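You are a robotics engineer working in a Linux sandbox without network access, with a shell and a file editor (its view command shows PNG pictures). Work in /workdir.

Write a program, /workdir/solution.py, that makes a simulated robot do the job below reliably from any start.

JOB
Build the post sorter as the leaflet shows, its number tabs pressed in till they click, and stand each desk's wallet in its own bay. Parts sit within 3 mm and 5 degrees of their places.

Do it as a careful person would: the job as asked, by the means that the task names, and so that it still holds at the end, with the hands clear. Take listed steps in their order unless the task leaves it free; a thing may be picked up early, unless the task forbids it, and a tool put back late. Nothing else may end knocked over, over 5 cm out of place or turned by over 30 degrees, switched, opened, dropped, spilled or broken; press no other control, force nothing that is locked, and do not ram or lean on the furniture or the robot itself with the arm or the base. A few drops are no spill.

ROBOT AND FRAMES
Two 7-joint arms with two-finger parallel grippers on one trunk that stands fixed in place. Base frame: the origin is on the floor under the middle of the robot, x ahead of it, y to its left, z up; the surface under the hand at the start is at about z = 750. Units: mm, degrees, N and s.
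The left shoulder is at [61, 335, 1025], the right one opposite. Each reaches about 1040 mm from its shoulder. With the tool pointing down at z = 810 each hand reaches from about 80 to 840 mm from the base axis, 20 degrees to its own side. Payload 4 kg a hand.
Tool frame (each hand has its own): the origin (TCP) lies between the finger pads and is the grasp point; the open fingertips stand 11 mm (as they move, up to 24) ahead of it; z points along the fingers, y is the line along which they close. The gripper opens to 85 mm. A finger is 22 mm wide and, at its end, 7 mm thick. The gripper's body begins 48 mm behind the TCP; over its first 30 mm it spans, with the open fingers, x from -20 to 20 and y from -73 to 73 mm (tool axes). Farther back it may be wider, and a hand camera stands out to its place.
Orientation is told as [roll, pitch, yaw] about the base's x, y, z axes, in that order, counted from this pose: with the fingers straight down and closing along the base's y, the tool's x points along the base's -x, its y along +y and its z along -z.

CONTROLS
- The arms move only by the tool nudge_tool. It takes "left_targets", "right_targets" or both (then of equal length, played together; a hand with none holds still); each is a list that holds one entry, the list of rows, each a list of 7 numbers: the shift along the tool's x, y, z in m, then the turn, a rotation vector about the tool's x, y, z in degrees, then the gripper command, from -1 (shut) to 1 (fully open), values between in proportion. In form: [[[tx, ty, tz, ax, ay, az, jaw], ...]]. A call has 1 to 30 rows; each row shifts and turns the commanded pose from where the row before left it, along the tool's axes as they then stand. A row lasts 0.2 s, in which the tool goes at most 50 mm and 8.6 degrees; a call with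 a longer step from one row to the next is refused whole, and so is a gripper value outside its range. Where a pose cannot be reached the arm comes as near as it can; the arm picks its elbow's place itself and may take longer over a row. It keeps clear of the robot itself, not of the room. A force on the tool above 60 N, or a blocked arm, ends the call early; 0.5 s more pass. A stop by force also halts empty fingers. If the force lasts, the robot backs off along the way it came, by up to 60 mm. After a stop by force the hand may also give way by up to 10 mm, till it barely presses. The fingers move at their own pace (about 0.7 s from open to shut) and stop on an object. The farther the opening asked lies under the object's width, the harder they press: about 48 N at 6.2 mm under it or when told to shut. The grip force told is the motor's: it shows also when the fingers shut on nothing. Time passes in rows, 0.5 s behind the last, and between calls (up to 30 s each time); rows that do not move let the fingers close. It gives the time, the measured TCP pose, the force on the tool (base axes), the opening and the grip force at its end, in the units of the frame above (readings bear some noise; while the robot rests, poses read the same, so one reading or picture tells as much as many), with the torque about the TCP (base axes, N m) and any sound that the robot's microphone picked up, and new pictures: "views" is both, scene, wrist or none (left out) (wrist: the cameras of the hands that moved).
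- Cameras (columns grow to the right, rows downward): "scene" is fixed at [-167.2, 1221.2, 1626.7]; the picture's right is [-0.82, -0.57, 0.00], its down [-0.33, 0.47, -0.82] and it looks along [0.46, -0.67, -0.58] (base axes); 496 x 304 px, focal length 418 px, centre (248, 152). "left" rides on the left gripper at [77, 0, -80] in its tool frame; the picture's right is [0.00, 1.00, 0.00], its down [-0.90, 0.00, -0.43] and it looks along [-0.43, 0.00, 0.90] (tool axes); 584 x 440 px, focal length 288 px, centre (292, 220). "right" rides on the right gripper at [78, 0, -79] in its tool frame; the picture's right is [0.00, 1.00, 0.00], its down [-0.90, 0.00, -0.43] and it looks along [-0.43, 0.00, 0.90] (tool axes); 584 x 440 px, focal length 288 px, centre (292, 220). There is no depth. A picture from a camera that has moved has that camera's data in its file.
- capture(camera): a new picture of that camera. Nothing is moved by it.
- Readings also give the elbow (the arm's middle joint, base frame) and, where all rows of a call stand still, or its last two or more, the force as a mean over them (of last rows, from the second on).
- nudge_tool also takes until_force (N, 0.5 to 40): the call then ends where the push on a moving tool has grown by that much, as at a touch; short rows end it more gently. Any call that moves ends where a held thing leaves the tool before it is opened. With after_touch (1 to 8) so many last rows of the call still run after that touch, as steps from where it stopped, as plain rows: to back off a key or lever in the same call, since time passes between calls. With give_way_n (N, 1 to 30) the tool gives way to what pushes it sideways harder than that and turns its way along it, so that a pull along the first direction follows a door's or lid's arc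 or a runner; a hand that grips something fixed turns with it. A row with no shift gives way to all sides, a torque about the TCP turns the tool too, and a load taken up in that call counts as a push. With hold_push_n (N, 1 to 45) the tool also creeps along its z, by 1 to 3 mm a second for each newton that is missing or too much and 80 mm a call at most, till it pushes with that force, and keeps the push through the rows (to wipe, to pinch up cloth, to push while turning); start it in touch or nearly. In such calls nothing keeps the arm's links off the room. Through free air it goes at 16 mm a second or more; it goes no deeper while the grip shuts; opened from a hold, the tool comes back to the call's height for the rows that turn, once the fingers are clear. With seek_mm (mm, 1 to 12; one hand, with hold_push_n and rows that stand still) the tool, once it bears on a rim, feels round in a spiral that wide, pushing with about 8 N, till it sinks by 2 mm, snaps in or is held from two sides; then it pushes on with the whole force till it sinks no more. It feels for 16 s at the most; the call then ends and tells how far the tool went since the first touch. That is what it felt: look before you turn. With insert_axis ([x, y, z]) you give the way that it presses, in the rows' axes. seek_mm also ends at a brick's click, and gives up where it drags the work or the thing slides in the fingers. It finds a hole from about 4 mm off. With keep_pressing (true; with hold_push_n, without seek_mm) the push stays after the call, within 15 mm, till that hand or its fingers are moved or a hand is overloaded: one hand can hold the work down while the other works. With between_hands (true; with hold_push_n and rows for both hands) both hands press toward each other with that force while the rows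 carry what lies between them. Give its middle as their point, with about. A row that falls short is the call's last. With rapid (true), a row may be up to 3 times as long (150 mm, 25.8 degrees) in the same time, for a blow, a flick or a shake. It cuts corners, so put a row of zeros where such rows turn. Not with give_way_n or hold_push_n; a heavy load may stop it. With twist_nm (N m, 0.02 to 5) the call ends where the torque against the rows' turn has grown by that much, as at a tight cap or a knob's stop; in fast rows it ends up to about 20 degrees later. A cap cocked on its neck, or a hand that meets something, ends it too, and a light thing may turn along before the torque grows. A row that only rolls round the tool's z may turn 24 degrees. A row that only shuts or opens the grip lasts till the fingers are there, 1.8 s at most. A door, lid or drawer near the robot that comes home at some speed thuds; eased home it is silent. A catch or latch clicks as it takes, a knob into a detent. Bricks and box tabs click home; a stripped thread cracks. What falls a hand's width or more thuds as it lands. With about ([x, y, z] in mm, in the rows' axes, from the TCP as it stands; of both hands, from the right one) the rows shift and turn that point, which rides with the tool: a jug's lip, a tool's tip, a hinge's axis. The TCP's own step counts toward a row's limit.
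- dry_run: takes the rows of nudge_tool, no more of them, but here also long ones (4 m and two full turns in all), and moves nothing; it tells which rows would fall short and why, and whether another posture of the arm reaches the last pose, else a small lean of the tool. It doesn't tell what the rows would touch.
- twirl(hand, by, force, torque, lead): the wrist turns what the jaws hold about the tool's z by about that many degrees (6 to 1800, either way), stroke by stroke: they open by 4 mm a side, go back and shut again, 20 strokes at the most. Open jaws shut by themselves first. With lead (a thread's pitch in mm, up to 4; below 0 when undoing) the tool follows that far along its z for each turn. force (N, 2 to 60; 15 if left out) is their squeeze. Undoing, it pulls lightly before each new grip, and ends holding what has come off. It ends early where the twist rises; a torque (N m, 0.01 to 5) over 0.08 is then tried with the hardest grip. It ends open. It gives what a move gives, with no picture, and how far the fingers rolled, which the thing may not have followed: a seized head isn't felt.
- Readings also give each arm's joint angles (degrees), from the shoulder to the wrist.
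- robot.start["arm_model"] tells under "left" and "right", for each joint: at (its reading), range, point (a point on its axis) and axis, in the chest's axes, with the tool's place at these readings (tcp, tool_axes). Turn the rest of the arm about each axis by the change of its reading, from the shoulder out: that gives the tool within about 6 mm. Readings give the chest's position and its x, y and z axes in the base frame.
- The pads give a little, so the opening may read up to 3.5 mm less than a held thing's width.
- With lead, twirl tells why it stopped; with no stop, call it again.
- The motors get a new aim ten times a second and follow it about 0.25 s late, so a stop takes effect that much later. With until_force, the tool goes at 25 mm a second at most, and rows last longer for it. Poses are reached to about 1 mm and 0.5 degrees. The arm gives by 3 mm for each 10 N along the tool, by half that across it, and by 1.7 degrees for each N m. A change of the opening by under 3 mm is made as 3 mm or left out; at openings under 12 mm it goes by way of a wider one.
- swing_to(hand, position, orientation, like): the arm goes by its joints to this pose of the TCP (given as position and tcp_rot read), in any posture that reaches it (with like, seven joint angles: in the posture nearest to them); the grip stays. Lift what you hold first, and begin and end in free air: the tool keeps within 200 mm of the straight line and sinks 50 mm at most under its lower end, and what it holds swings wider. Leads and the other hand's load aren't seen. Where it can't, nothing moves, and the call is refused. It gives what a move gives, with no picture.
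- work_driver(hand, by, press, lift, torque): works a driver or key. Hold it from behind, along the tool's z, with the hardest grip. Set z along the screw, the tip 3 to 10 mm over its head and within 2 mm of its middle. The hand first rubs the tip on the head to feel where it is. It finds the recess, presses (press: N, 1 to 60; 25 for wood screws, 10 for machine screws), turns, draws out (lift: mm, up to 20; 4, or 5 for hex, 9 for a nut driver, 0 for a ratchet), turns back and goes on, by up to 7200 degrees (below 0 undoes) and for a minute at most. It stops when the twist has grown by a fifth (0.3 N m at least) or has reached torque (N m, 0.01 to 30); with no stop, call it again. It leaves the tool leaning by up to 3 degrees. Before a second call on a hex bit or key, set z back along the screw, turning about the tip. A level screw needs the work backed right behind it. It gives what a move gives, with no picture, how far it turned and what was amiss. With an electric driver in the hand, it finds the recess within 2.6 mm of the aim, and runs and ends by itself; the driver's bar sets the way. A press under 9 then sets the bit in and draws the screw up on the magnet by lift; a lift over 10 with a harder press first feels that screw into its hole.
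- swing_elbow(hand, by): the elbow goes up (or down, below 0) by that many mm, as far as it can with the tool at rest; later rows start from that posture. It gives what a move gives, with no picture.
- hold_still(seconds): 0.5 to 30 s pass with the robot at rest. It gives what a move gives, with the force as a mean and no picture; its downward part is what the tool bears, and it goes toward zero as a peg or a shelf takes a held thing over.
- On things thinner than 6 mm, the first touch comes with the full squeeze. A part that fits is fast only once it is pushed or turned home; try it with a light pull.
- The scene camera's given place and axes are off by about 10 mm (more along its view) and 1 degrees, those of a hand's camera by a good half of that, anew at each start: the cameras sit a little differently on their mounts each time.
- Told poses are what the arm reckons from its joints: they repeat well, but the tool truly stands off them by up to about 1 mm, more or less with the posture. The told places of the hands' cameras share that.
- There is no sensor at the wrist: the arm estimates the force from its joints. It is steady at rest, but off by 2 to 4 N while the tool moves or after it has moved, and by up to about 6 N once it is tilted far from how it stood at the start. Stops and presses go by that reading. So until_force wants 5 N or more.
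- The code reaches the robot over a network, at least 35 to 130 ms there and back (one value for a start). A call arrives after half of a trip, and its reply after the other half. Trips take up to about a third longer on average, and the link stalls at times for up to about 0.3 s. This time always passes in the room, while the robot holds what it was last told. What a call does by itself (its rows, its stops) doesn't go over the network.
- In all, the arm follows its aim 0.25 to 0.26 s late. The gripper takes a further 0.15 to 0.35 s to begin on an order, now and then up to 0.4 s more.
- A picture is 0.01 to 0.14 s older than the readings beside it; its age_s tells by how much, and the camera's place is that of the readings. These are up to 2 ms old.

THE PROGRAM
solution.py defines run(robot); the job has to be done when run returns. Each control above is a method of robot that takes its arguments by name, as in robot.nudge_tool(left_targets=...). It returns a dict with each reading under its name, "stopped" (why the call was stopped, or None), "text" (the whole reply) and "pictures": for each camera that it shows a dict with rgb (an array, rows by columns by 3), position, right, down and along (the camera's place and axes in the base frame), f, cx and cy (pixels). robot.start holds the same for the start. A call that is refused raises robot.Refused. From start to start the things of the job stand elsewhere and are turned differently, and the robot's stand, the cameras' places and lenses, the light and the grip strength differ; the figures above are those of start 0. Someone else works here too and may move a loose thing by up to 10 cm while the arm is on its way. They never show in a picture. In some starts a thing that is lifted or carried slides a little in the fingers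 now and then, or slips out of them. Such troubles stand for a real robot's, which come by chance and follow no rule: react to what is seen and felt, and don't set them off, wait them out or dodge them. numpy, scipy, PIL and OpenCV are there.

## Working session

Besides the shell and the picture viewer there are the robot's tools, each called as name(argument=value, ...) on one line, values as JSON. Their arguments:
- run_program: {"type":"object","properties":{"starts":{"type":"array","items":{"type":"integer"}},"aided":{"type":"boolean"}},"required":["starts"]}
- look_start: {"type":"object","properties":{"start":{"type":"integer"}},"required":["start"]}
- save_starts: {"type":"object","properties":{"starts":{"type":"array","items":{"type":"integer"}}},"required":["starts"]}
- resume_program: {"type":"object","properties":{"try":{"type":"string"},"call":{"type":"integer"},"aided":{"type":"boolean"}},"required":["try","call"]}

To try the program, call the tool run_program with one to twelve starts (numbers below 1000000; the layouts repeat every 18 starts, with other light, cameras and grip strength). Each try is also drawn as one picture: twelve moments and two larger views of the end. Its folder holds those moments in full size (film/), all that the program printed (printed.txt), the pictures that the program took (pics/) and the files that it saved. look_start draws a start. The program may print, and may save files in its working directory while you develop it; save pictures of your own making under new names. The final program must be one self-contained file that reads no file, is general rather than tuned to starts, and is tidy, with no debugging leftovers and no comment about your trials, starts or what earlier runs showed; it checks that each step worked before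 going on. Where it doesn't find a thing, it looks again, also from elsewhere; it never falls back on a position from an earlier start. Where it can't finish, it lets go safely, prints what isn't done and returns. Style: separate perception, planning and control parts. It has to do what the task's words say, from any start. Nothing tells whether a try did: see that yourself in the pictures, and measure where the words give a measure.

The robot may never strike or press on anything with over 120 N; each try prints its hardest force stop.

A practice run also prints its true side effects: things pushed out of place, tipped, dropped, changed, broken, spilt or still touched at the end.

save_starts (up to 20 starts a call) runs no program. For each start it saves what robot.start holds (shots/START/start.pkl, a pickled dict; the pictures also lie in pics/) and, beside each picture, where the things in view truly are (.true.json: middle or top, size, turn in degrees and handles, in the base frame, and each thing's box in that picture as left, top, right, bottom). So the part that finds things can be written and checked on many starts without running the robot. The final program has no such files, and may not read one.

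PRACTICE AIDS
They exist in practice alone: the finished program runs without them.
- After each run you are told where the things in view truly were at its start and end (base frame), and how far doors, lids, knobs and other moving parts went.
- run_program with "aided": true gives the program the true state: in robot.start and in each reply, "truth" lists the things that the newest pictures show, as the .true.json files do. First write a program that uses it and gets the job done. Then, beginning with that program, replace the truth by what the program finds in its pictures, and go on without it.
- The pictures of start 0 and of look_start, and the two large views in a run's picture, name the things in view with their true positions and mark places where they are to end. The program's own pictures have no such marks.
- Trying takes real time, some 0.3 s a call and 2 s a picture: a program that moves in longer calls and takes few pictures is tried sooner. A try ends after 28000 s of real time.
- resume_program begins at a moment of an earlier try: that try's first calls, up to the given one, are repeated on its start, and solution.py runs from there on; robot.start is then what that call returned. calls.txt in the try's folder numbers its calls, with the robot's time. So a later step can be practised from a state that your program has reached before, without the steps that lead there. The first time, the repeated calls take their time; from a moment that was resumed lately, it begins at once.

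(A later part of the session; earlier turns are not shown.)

View /workdir/v/m_scene_0.png

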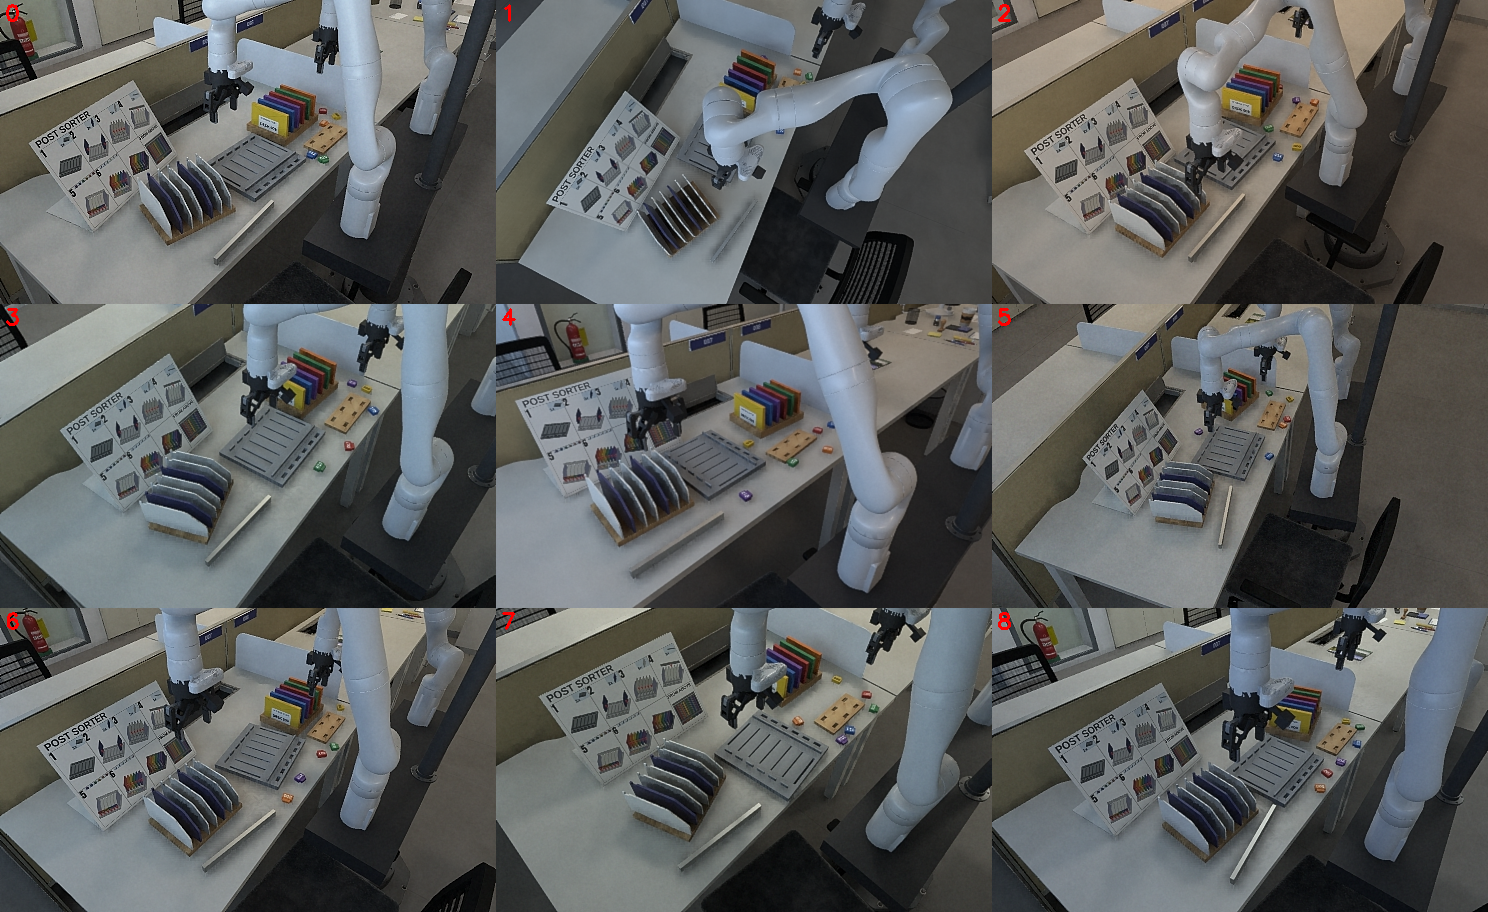

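View /workdir/v/m_left_0.png

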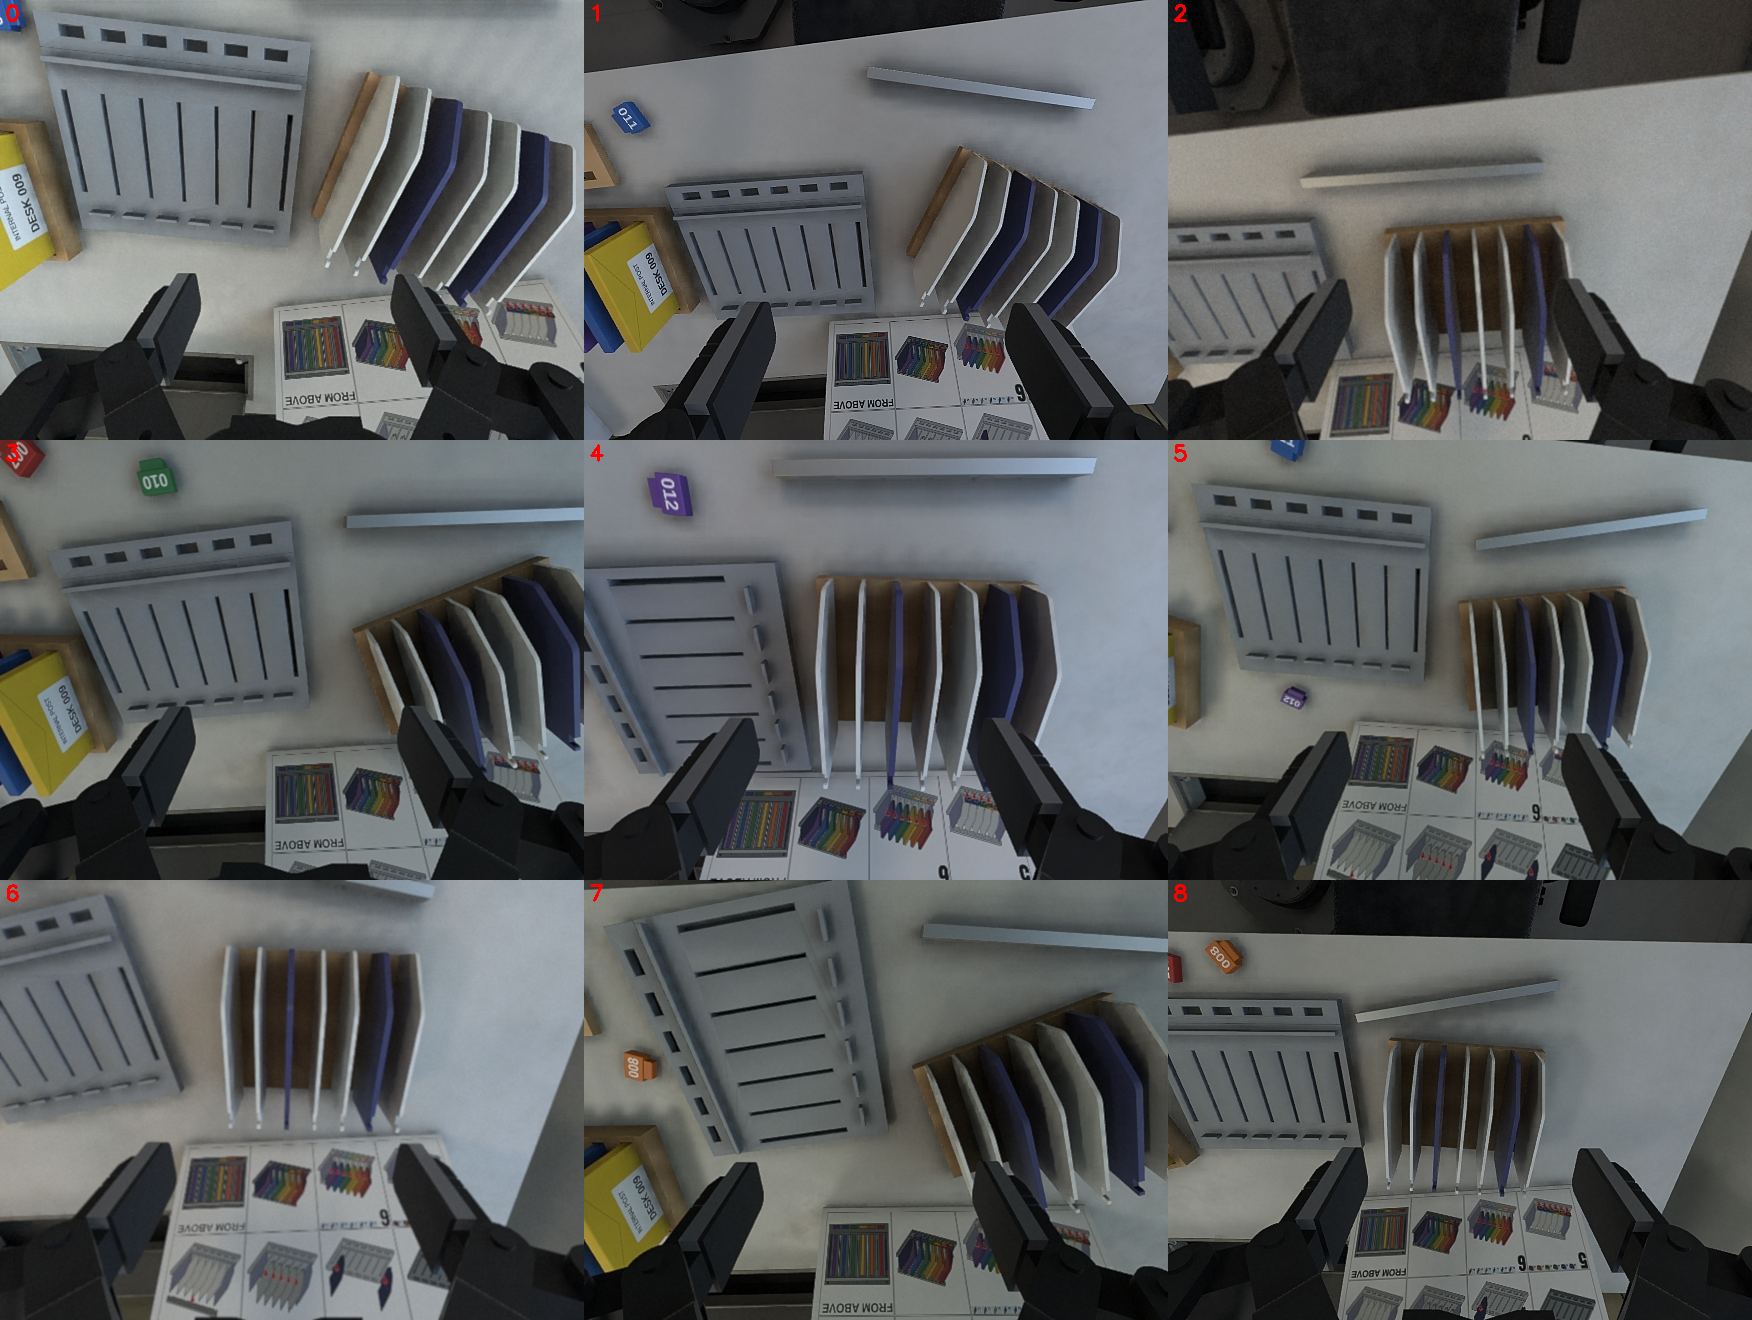

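View /workdir/v/m_right_0.png

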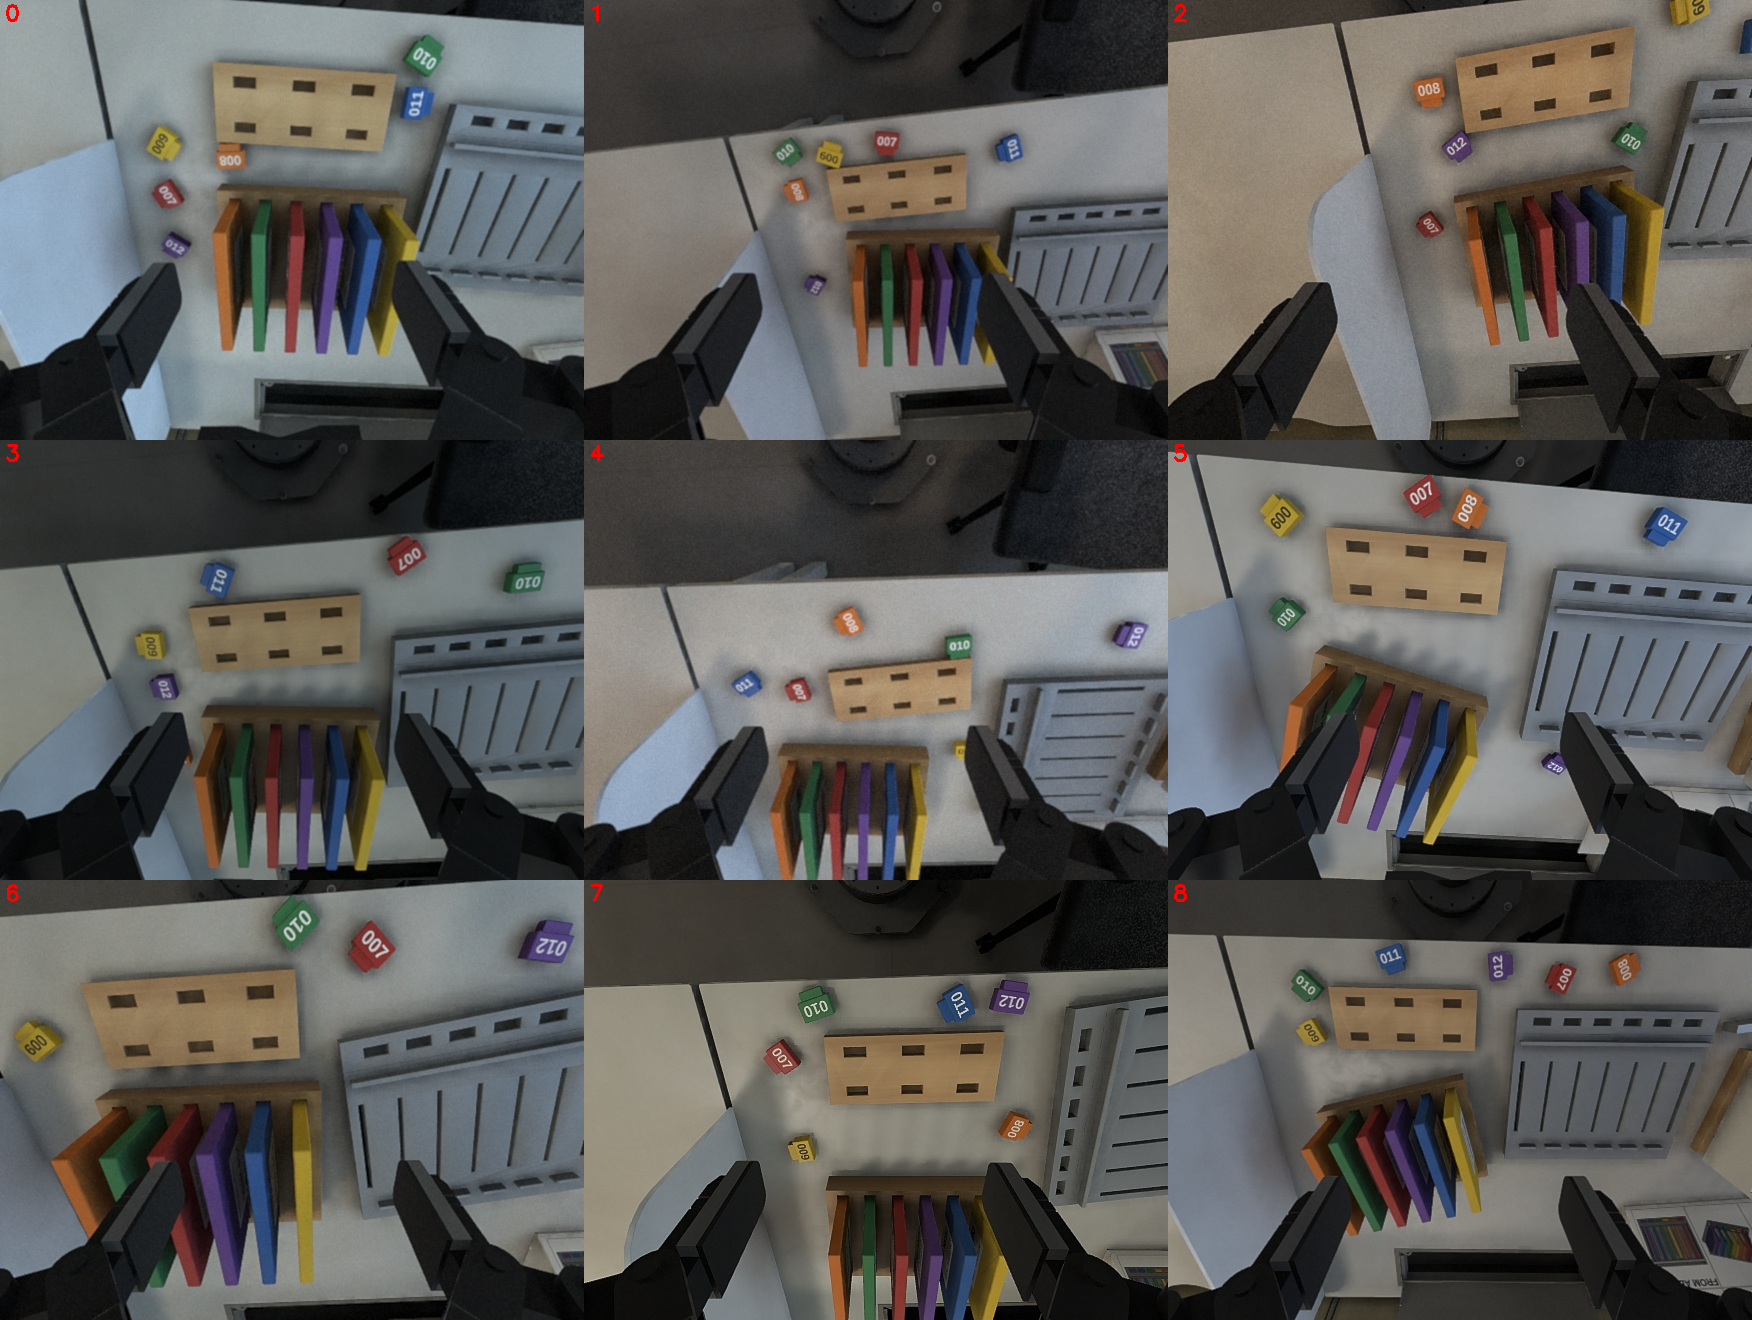

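View /workdir/v/m_scene_1.png

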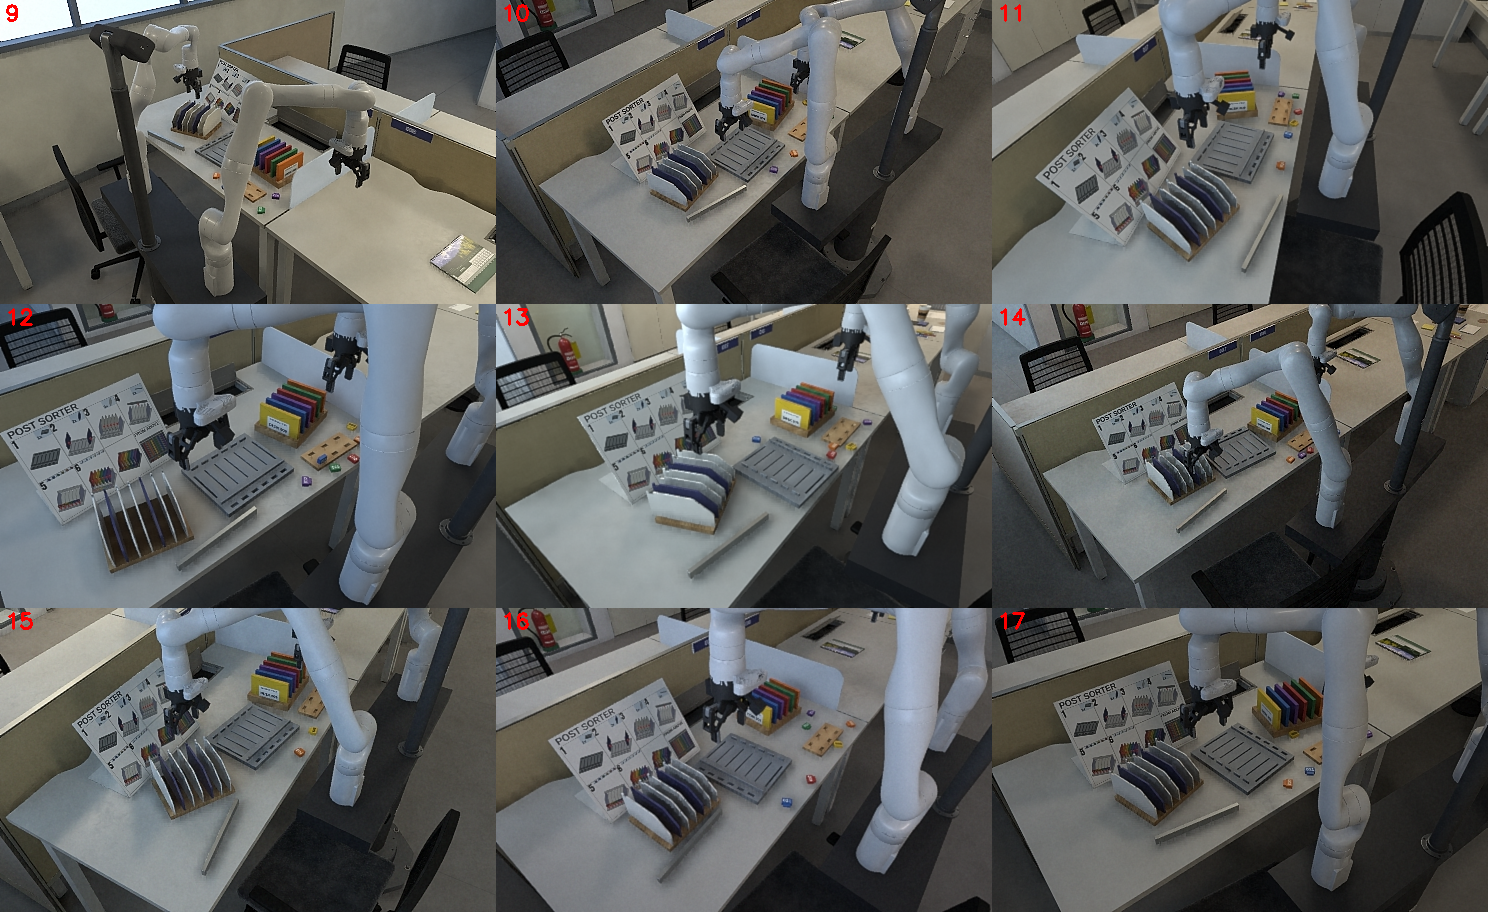

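View /workdir/v/m_right_1.png

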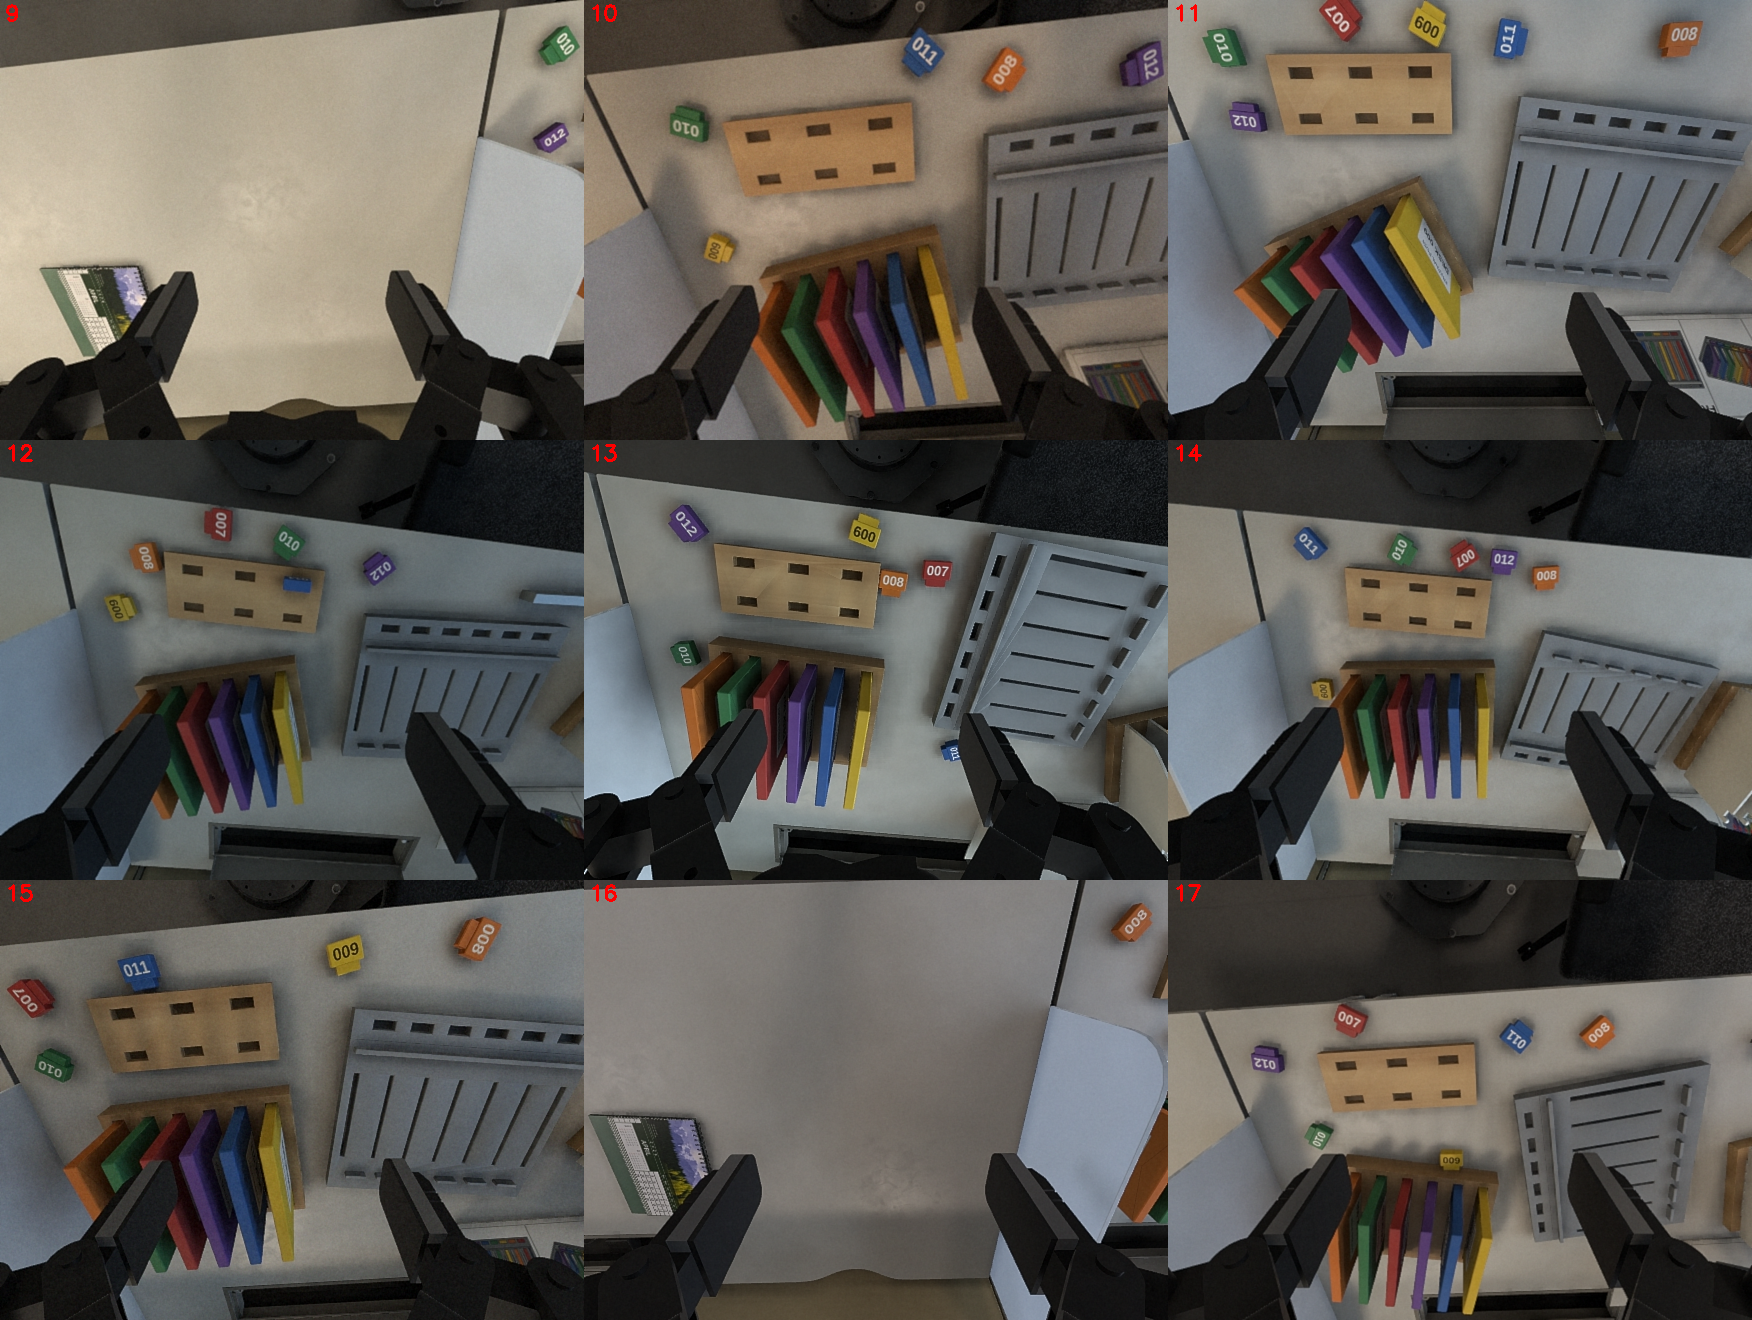

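```bash
cd /workdir; cat > dev/kit0.py <<'E'
import numpy as np, time
from scipy.spatial.transform import Rotation as Rot
R0=np.diag([-1.,1,-1])
def rpy2R(a): return Rot.from_euler('xyz',a,degrees=True).as_matrix()@R0
def R2rpy(R): return Rot.from_matrix(R@R0).as_euler('xyz',degrees=True)
def Rz(a): return Rot.from_euler('z',a,degrees=True).as_matrix()
class Bot:
    def __init__(s,robot):
        s.r=robot; s.last=dict(robot.start); s.jaw={'left':1.,'right':1.}
    def upd(s,o):
        s.last.update({k:v for k,v in o.items() if k!='pictures'}); return o
    def pose(s,h): return np.array(s.last[h+'_position'],float), rpy2R(s.last[h+'_tcp_rot'])
    def rows(s,h,p,R,step=40,astep=8,jaw=None):
        p0,Ra=s.pose(h)
        if jaw is not None: s.jaw[h]=jaw
        rv=Rot.from_matrix(Ra.T@R).as_rotvec()
        n=int(max(1,np.ceil(np.linalg.norm(p-p0)/step),np.ceil(np.degrees(np.linalg.norm(rv))/astep)))
        out=[];Rc=Ra
        for i in range(n):
            out.append([*(Rc.T@(p-p0)/n/1000),*np.degrees(rv/n),s.jaw[h]])
            Rc=Rc@Rot.from_rotvec(rv/n).as_matrix()
        return [[float(x) for x in r] for r in out]
    def go(s,h,p,R=None,step=40,jaw=None,**kw):
        p=np.array(p,float)
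        if R is None: R=s.pose(h)[1]
        rows=s.rows(h,p,R,step,jaw=jaw)
        for i in range(0,len(rows),30):
            o=s.upd(s.r.nudge_tool(**{h+'_targets':[rows[i:i+30]]},**kw))
            if o['stopped']: break
        q,Q=s.pose(h)
        print(h,'go',p.round(1),'->',q,'err',(q-p).round(1),np.degrees(Rot.from_matrix(Q@R.T).as_rotvec()).round(2),o[h+'_wrist_force'],o[h+'_joint angles'],o['stopped'])
        return o
def camR(along,right):
    along=np.array(along,float);along/=np.linalg.norm(along)
    right=np.array(right,float);right-=along*(right@along);right/=np.linalg.norm(right)
    down=np.cross(along,right)
    C=np.array([[0,1,0],[-0.9035,0,-0.4287],[-0.4287,0,0.9035]]).T
    C=Rot.from_matrix(C).as_matrix()
    return np.stack([right,down,along],1)@C.T
def campose(c,along,right):
    R=camR(along,right); return np.array(c,float)-R@np.array([77,0,-80.]),R
E
cat > solution.py <<'E'
import sys; sys.path.insert(0,'/workdir/dev')
import os
print(os.getcwd(), os.listdir('.'))
exec(open('/workdir/dev/kit0.py').read())
def run(robot):
    b=Bot(robot)
    print([ (t['name']) for t in robot.start.get('truth',[])] if isinstance(robot.start.get('truth'),list) else robot.start.get('truth'))
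    o=b.go('left',*campose([450,560,1100],[1,0,-0.7],[0,1,0]))
    print(o['text'])
    o=robot.capture(camera='left'); print(o.keys(), o['text'])
    b.go('left',*campose([560,560,1080],[1,0,-0.7],[0,1,0]))
    robot.capture(camera='left')
E
```

```text
(no output)
```

run_program(starts=[0], aided=true)

```text
start 0: the program ran to its end; ended at 3 s after 4 calls; force stops 0; side effects: none; picture: runs/003_start0/film.png
truly, at the start (base frame, mm): sorter base middle [463.0, 272.0, 766.0], turned -96.0 degrees; bay divider middle [543.0, 659.0, 809.0], turned -109.0 degrees; end wall middle [532.0, 628.0, 809.0], turned -109.0 degrees; bay divider middle [521.0, 597.0, 809.0], turned -109.0 degrees; bay divider middle [510.0, 566.0, 809.0], turned -109.0 degrees; end wall middle [500.0, 534.0, 809.0], turned -109.0 degrees; bay divider middle [489.0, 503.0, 809.0], turned -109.0 degrees; bay divider middle [478.0, 472.0, 809.0], turned -109.0 degrees; comb rail middle [305.0, 543.0, 763.0], turned -91.0 degrees; red post wallet middle [518.0, -39.0, 811.0], turned -93.0 degrees; orange post wallet middle [514.0, -115.0, 811.0], turned -93.0 degrees; yellow post wallet middle [525.0, 75.0, 811.0], turned -93.0 degrees; green post wallet middle [516.0, -77.0, 811.0], turned -93.0 degrees; blue post wallet middle [522.0, 37.0, 811.0], turned -93.0 degrees; purple post wallet middle [520.0, -1.0, 811.0], turned -93.0 degrees; red number tab middle [435.0, -204.0, 757.0], turned -156.0 degrees
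truly, at the end (base frame, mm): sorter base middle [463.0, 272.0, 766.0], turned -96.0 degrees; bay divider middle [543.0, 659.0, 809.0], turned -109.0 degrees; end wall middle [532.0, 628.0, 809.0], turned -109.0 degrees; bay divider middle [521.0, 597.0, 809.0], turned -109.0 degrees; bay divider middle [510.0, 566.0, 809.0], turned -109.0 degrees; end wall middle [500.0, 534.0, 809.0], turned -109.0 degrees; bay divider middle [489.0, 503.0, 809.0], turned -109.0 degrees; bay divider middle [478.0, 472.0, 809.0], turned -109.0 degrees; comb rail middle [305.0, 543.0, 763.0], turned -91.0 degrees; red post wallet middle [518.0, -39.0, 811.0], turned -93.0 degrees; orange post wallet middle [514.0, -115.0, 811.0], turned -93.0 degrees; yellow post wallet middle [525.0, 75.0, 811.0], turned -93.0 degrees; green post wallet middle [516.0, -77.0, 811.0], turned -93.0 degrees; blue post wallet middle [522.0, 37.0, 811.0], turned -93.0 degrees; purple post wallet middle [520.0, -1.0, 811.0], turned -93.0 degrees; red number tab middle [435.0, -204.0, 757.0], turned -156.0 degrees
/workdir/runs/003_start0 ['.link', 'solution.py', 'printed.txt', 'pics']
['sorter base', 'bay divider', 'end wall', 'bay divider', 'bay divider', 'end wall', 'bay divider', 'bay divider', 'comb rail', 'red post wallet', 'orange post wallet', 'yellow post wallet', 'green post wallet', 'blue post wallet', 'purple post wallet', 'red number tab']
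left go [ 556.5  560.  1068.5] -> [ 556.9  560.1 1068.3] err [ 0.4  0.1 -0.2] [-0.17  0.12 -0.3 ] [1.4, -0.6, 2.2] [-11.7, 16.6, 29.9, 92.1, -33.3, 54.0, -125.6] None
time: 1.6
left_position: [556.9, 560.1, 1068.3]
left_tcp_rot: [-0.2, -29.5, -0.2]
left_wrist_force: [1.4, -0.6, 2.2]
left_moment: [0.16, 0.25, -0.05]
left_width: 85.2
left_finger_force: 0.1
left_joint angles: [-11.7, 16.6, 29.9, 92.1, -33.3, 54.0, -125.6]
left_elbow: [179.0, 361.1, 1427.0]
right_position: [374.0, -41.2, 1032.2]
right_tcp_rot: [0.1, 0.0, 0.0]
right_wrist_force: [-0.2, -0.3, -0.6]
right_moment: [0.21, -0.12, -0.11]
right_width: 85.2
right_finger_force: 0.1
right_joint angles: [37.2, 17.4, -7.1, 88.4, 2.2, 74.3, 135.4]
right_elbow: [162.9, -259.1, 1426.9]
left joints allow a turn about the tool's z of: [360.0, -60.0]
chest position: [0.1, -0.0, 1024.8]
chest axes: [[1.0, 0.0, 0.0], [0.0, 1.0, 0.0001], [0.0, -0.0001, 1.0]]
dict_keys(['stopped', 'text', 'taken', 'truth', 'pictures']) taken
left go [ 666.5  560.  1048.5] -> [ 666.5  560.6 1048.9] err [0.  0.6 0.4] [ 0.17 -0.08  0.4 ] [-1.3, -0.6, -0.1] [-9.8, 30.1, 29.0, 75.9, -36.2, 55.4, -132.8] None
```

```bash
cd /workdir; ls -la runs/003_start0 runs/003_start0/pics; cat runs/003_start0/calls.txt; python3 -c "
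from PIL import Image
import glob
fs=sorted(glob.glob('runs/003_start0/pics/*left.png'));print(fs)
Image.open(fs[-1]).rotate(180).resize((1752,1320),Image.LANCZOS).save('v/a.png')"
```

```text
runs/003_start0:
total 1016
drwxr-xr-x 4 agent agent    4096 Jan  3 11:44 .
drwxr-xr-x 4 agent agent    4096 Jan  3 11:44 ..
-rw-r--r-- 1 agent agent      70 Jan  1  1970 calls.txt
drwxr-xr-x 2 agent agent    4096 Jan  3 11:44 film
-rw-r--r-- 1 agent agent 1009479 Jan  1  1970 film.png
drwxr-xr-x 2 agent agent    4096 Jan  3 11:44 pics
-rw-r--r-- 1 agent agent    1490 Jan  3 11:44 printed.txt
-rw-r--r-- 1 agent agent     546 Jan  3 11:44 solution.py

runs/003_start0/pics:
total 1752
drwxr-xr-x 2 agent agent   4096 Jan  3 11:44 .
drwxr-xr-x 4 agent agent   4096 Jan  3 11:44 ..
-rw-r--r-- 1 agent agent    194 Jan  1  1970 000_left.json
-rw-r--r-- 1 agent agent 376897 Jan  1  1970 000_left.png
-rw-r--r-- 1 agent agent    195 Jan  1  1970 000_right.json
-rw-r--r-- 1 agent agent 356994 Jan  1  1970 000_right.png
-rw-r--r-- 1 agent agent    199 Jan  1  1970 000_scene.json
-rw-r--r-- 1 agent agent 264669 Jan  1  1970 000_scene.png
-rw-r--r-- 1 agent agent    192 Jan  1  1970 002_left.json
-rw-r--r-- 1 agent agent 376093 Jan  1  1970 002_left.png
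-rw-r--r-- 1 agent agent    192 Jan  1  1970 004_left.json
-rw-r--r-- 1 agent agent 380703 Jan  1  1970 004_left.png
1 1.6 s nudge_tool
2 1.6 s capture
3 2.8 s nudge_tool
4 2.8 s capture
['runs/003_start0/pics/000_left.png', 'runs/003_start0/pics/002_left.png', 'runs/003_start0/pics/004_left.png']
```

View /workdir/v/a.png

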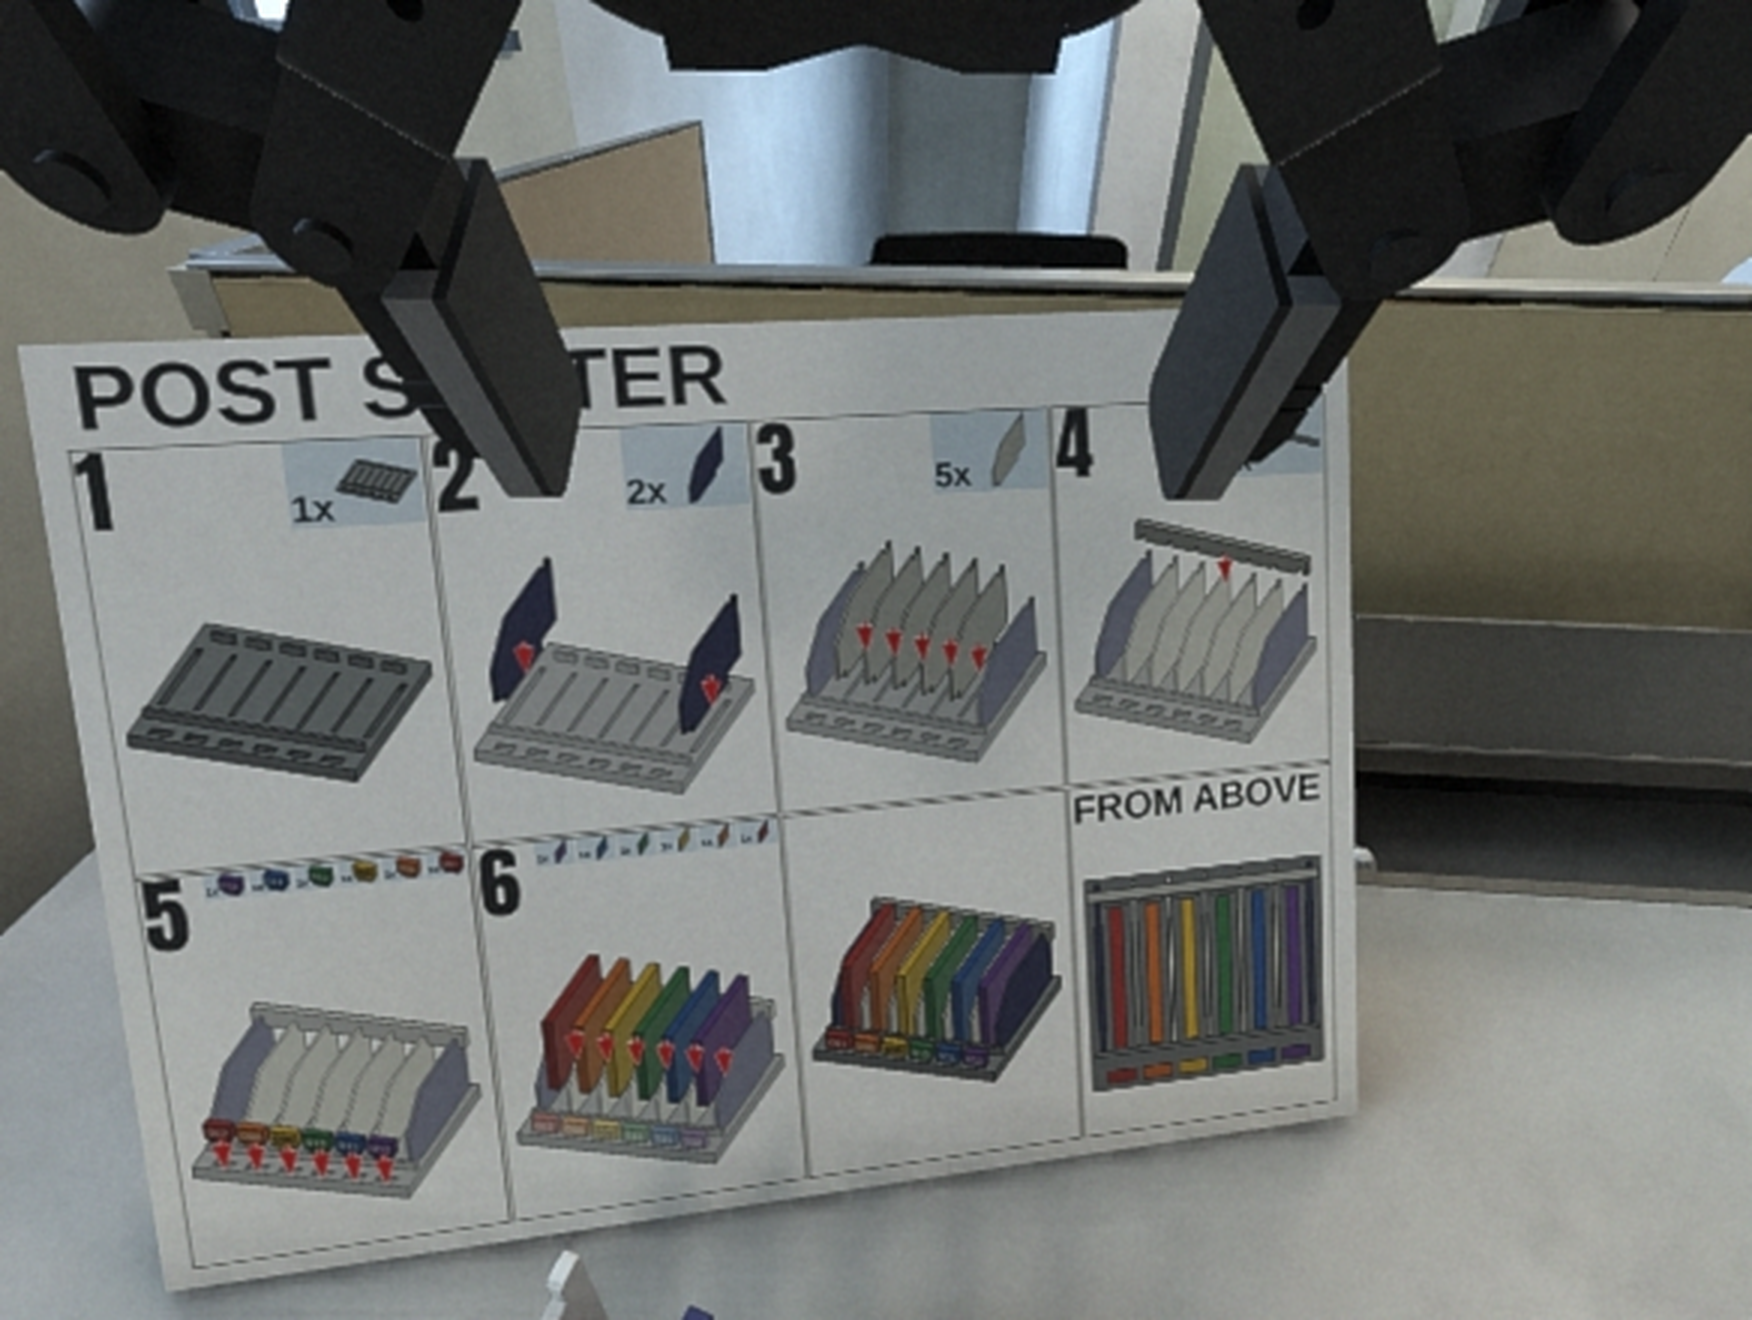

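```bash
cd /workdir
cat > solution.py <<'E'
exec(open('/workdir/dev/kit0.py').read())
def run(robot):
    b=Bot(robot)
    def shot(h,c,al,ri):
        b.go(h,*campose(c,al,ri)); robot.capture(camera=h)
    shot('left',[640,640,990],[1,0,-0.7],[0,1,0])
    shot('left',[640,500,990],[1,0,-0.7],[0,1,0])
    b.go('left',[500,450,1050],R0)
    b.go('right',[374,-200,1100],R0)
    shot('left',[440,270,1050],[0.15,0,-1],[0,1,0])
    shot('left',[350,270,930],[0.2,0,-1],[0,1,0])
    shot('left',[500,270,930],[0.2,0,-1],[0,1,0])
    shot('left',[440,270,1000],[0.2,0,-1],[0,1,0])
    a=np.radians(71)
    shot('left',[410,280,930],[np.cos(a),np.sin(a),-0.75],[-np.sin(a),np.cos(a),0])
    b.go('left',[400,500,1100],R0)
    shot('left',[160,543,900],[1,0,-1],[0,1,0])
    shot('left',[290,543,930],[0.1,0,-1],[0,1,0])
E
```

```text
(no output)
```

run_program(starts=[0])

```text
start 0: the program ran to its end; ended at 26 s after 21 calls; force stops 0; side effects: none; picture: runs/004_start0/film.png
truly, at the start (base frame, mm): sorter base middle [463.0, 272.0, 766.0], turned -96.0 degrees; bay divider middle [543.0, 659.0, 809.0], turned -109.0 degrees; end wall middle [532.0, 628.0, 809.0], turned -109.0 degrees; bay divider middle [521.0, 597.0, 809.0], turned -109.0 degrees; bay divider middle [510.0, 566.0, 809.0], turned -109.0 degrees; end wall middle [500.0, 534.0, 809.0], turned -109.0 degrees; bay divider middle [489.0, 503.0, 809.0], turned -109.0 degrees; bay divider middle [478.0, 472.0, 809.0], turned -109.0 degrees; comb rail middle [305.0, 543.0, 763.0], turned -91.0 degrees; red post wallet middle [518.0, -39.0, 811.0], turned -93.0 degrees; orange post wallet middle [514.0, -115.0, 811.0], turned -93.0 degrees; yellow post wallet middle [525.0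, 75.0, 811.0], turned -93.0 degrees; green post wallet middle [516.0, -77.0, 811.0], turned -93.0 degrees; blue post wallet middle [522.0, 37.0, 811.0], turned -93.0 degrees; purple post wallet middle [520.0, -1.0, 811.0], turned -93.0 degrees; red number tab middle [435.0, -204.0, 757.0], turned -156.0 degrees
truly, at the end (base frame, mm): sorter base middle [463.0, 272.0, 766.0], turned -96.0 degrees; bay divider middle [543.0, 659.0, 809.0], turned -109.0 degrees; end wall middle [532.0, 628.0, 809.0], turned -109.0 degrees; bay divider middle [521.0, 597.0, 809.0], turned -109.0 degrees; bay divider middle [510.0, 566.0, 809.0], turned -109.0 degrees; end wall middle [500.0, 534.0, 809.0], turned -109.0 degrees; bay divider middle [489.0, 503.0, 809.0], turned -109.0 degrees; bay divider middle [478.0, 472.0, 809.0], turned -109.0 degrees; comb rail middle [305.0, 543.0, 763.0], turned -91.0 degrees; red post wallet middle [518.0, -39.0, 811.0], turned -93.0 degrees; orange post wallet middle [514.0, -115.0, 811.0], turned -93.0 degrees; yellow post wallet middle [525.0, 75.0, 811.0], turned -93.0 degrees; green post wallet middle [516.0, -77.0, 811.0], turned -93.0 degrees; blue post wallet middle [522.0, 37.0, 811.0], turned -93.0 degrees; purple post wallet middle [520.0, -1.0, 811.0], turned -93.0 degrees; red number tab middle [435.0, -204.0, 757.0], turned -156.0 degrees
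left go [746.5 640.  958.5] -> [746.9 638.8 959.4] err [ 0.4 -1.2  0.9] [-0.17  0.12  0.  ] [-1.4, -0.2, -0.7] [-21.2, 48.7, 21.3, 56.9, -38.6, 55.6, -131.4] None
left go [746.5 500.  958.5] -> [746.1 501.6 956.7] err [-0.4  1.6 -1.8] [-0.    0.02  0.1 ] [0.3, -1.7, 2.3] [-5.5, 41.0, 23.5, 73.4, -36.6, 44.4, -138.9] None
left go [ 500.  450. 1050.] -> [ 499.3  450.1 1049.8] err [-0.7  0.1 -0.2] [ 0.2 -0.2  0. ] [0.2, -1.3, -0.5] [7.1, 21.7, 33.3, 81.7, -11.8, 79.8, -153.6] None
right go [ 374. -200. 1100.] -> [ 373.2 -201.  1100.5] err [-0.8 -1.   0.5] [ 0.1 -0.  -0.1] [1.2, 2.7, -0.2] [20.7, 3.6, -1.5, 92.8, 0.0, 83.5, 157.8] None
left go [490.5 270.  951.1] -> [490.9 268.8 951.8] err [ 0.4 -1.2  0.7] [-0.   -0.25 -0.1 ] [-1.4, 0.3, -0.6] [25.2, 36.0, 32.0, 80.5, -16.9, 85.4, -171.6] None
left go [405.2 270.  833.7] -> [405.3 270.2 833. ] err [ 0.1  0.2 -0.7] [-0.    0.23 -0.  ] [0.7, -0.9, -0.5] [31.5, 36.1, 34.5, 109.2, -23.3, 57.3, -164.3] None
left go [555.2 270.  833.7] -> [555.  270.  833.7] err [-0.2  0.   0. ] [ 0.19  0.03 -0.15] [-0.7, 0.5, -0.8] [23.4, 50.8, 33.6, 76.7, -25.5, 74.8, -166.8] None
left go [495.2 270.  903.7] -> [494.4 270.  905.2] err [-0.8  0.   1.5] [-0.29 -0.37 -0.03] [-0.1, -1.3, -1.2] [28.2, 38.4, 36.5, 87.0, -21.6, 76.1, -167.2] None
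left go [444.3 379.6 895. ] -> [445.  378.2 894.6] err [ 0.7 -1.4 -0.4] [ 0.39  0.05 -0.31] [-0.8, -0.4, 0.2] [47.1, 102.6, 142.2, 121.5, -73.5, 112.6, -175.0] None
left go [ 400.  500. 1100.] -> [ 399.5  501.4 1100. ] err [-0.5  1.4  0. ] [-0.4  0.4  0.3] [-0.4, -0.7, -0.1] [28.5, 39.7, 106.9, 87.5, -38.5, 103.2, -107.2] None
left go [259.4 543.  850.5] -> [259.4 543.6 849.2] err [ 0.   0.6 -1.3] [ 0.   -0.18  0.3 ] [0.7, -1.9, 0.5] [-13.9, 27.1, 70.5, 143.5, -68.7, 49.4, -41.3] None
left go [335.6 543.  828.7] -> [336.  542.8 829.6] err [ 0.4 -0.2  0.9] [ 0.19  0.33 -0.27] [0.3, 0.1, -0.5] [15.0, 61.5, 79.7, 108.4, -44.3, 74.5, -98.8] None
```

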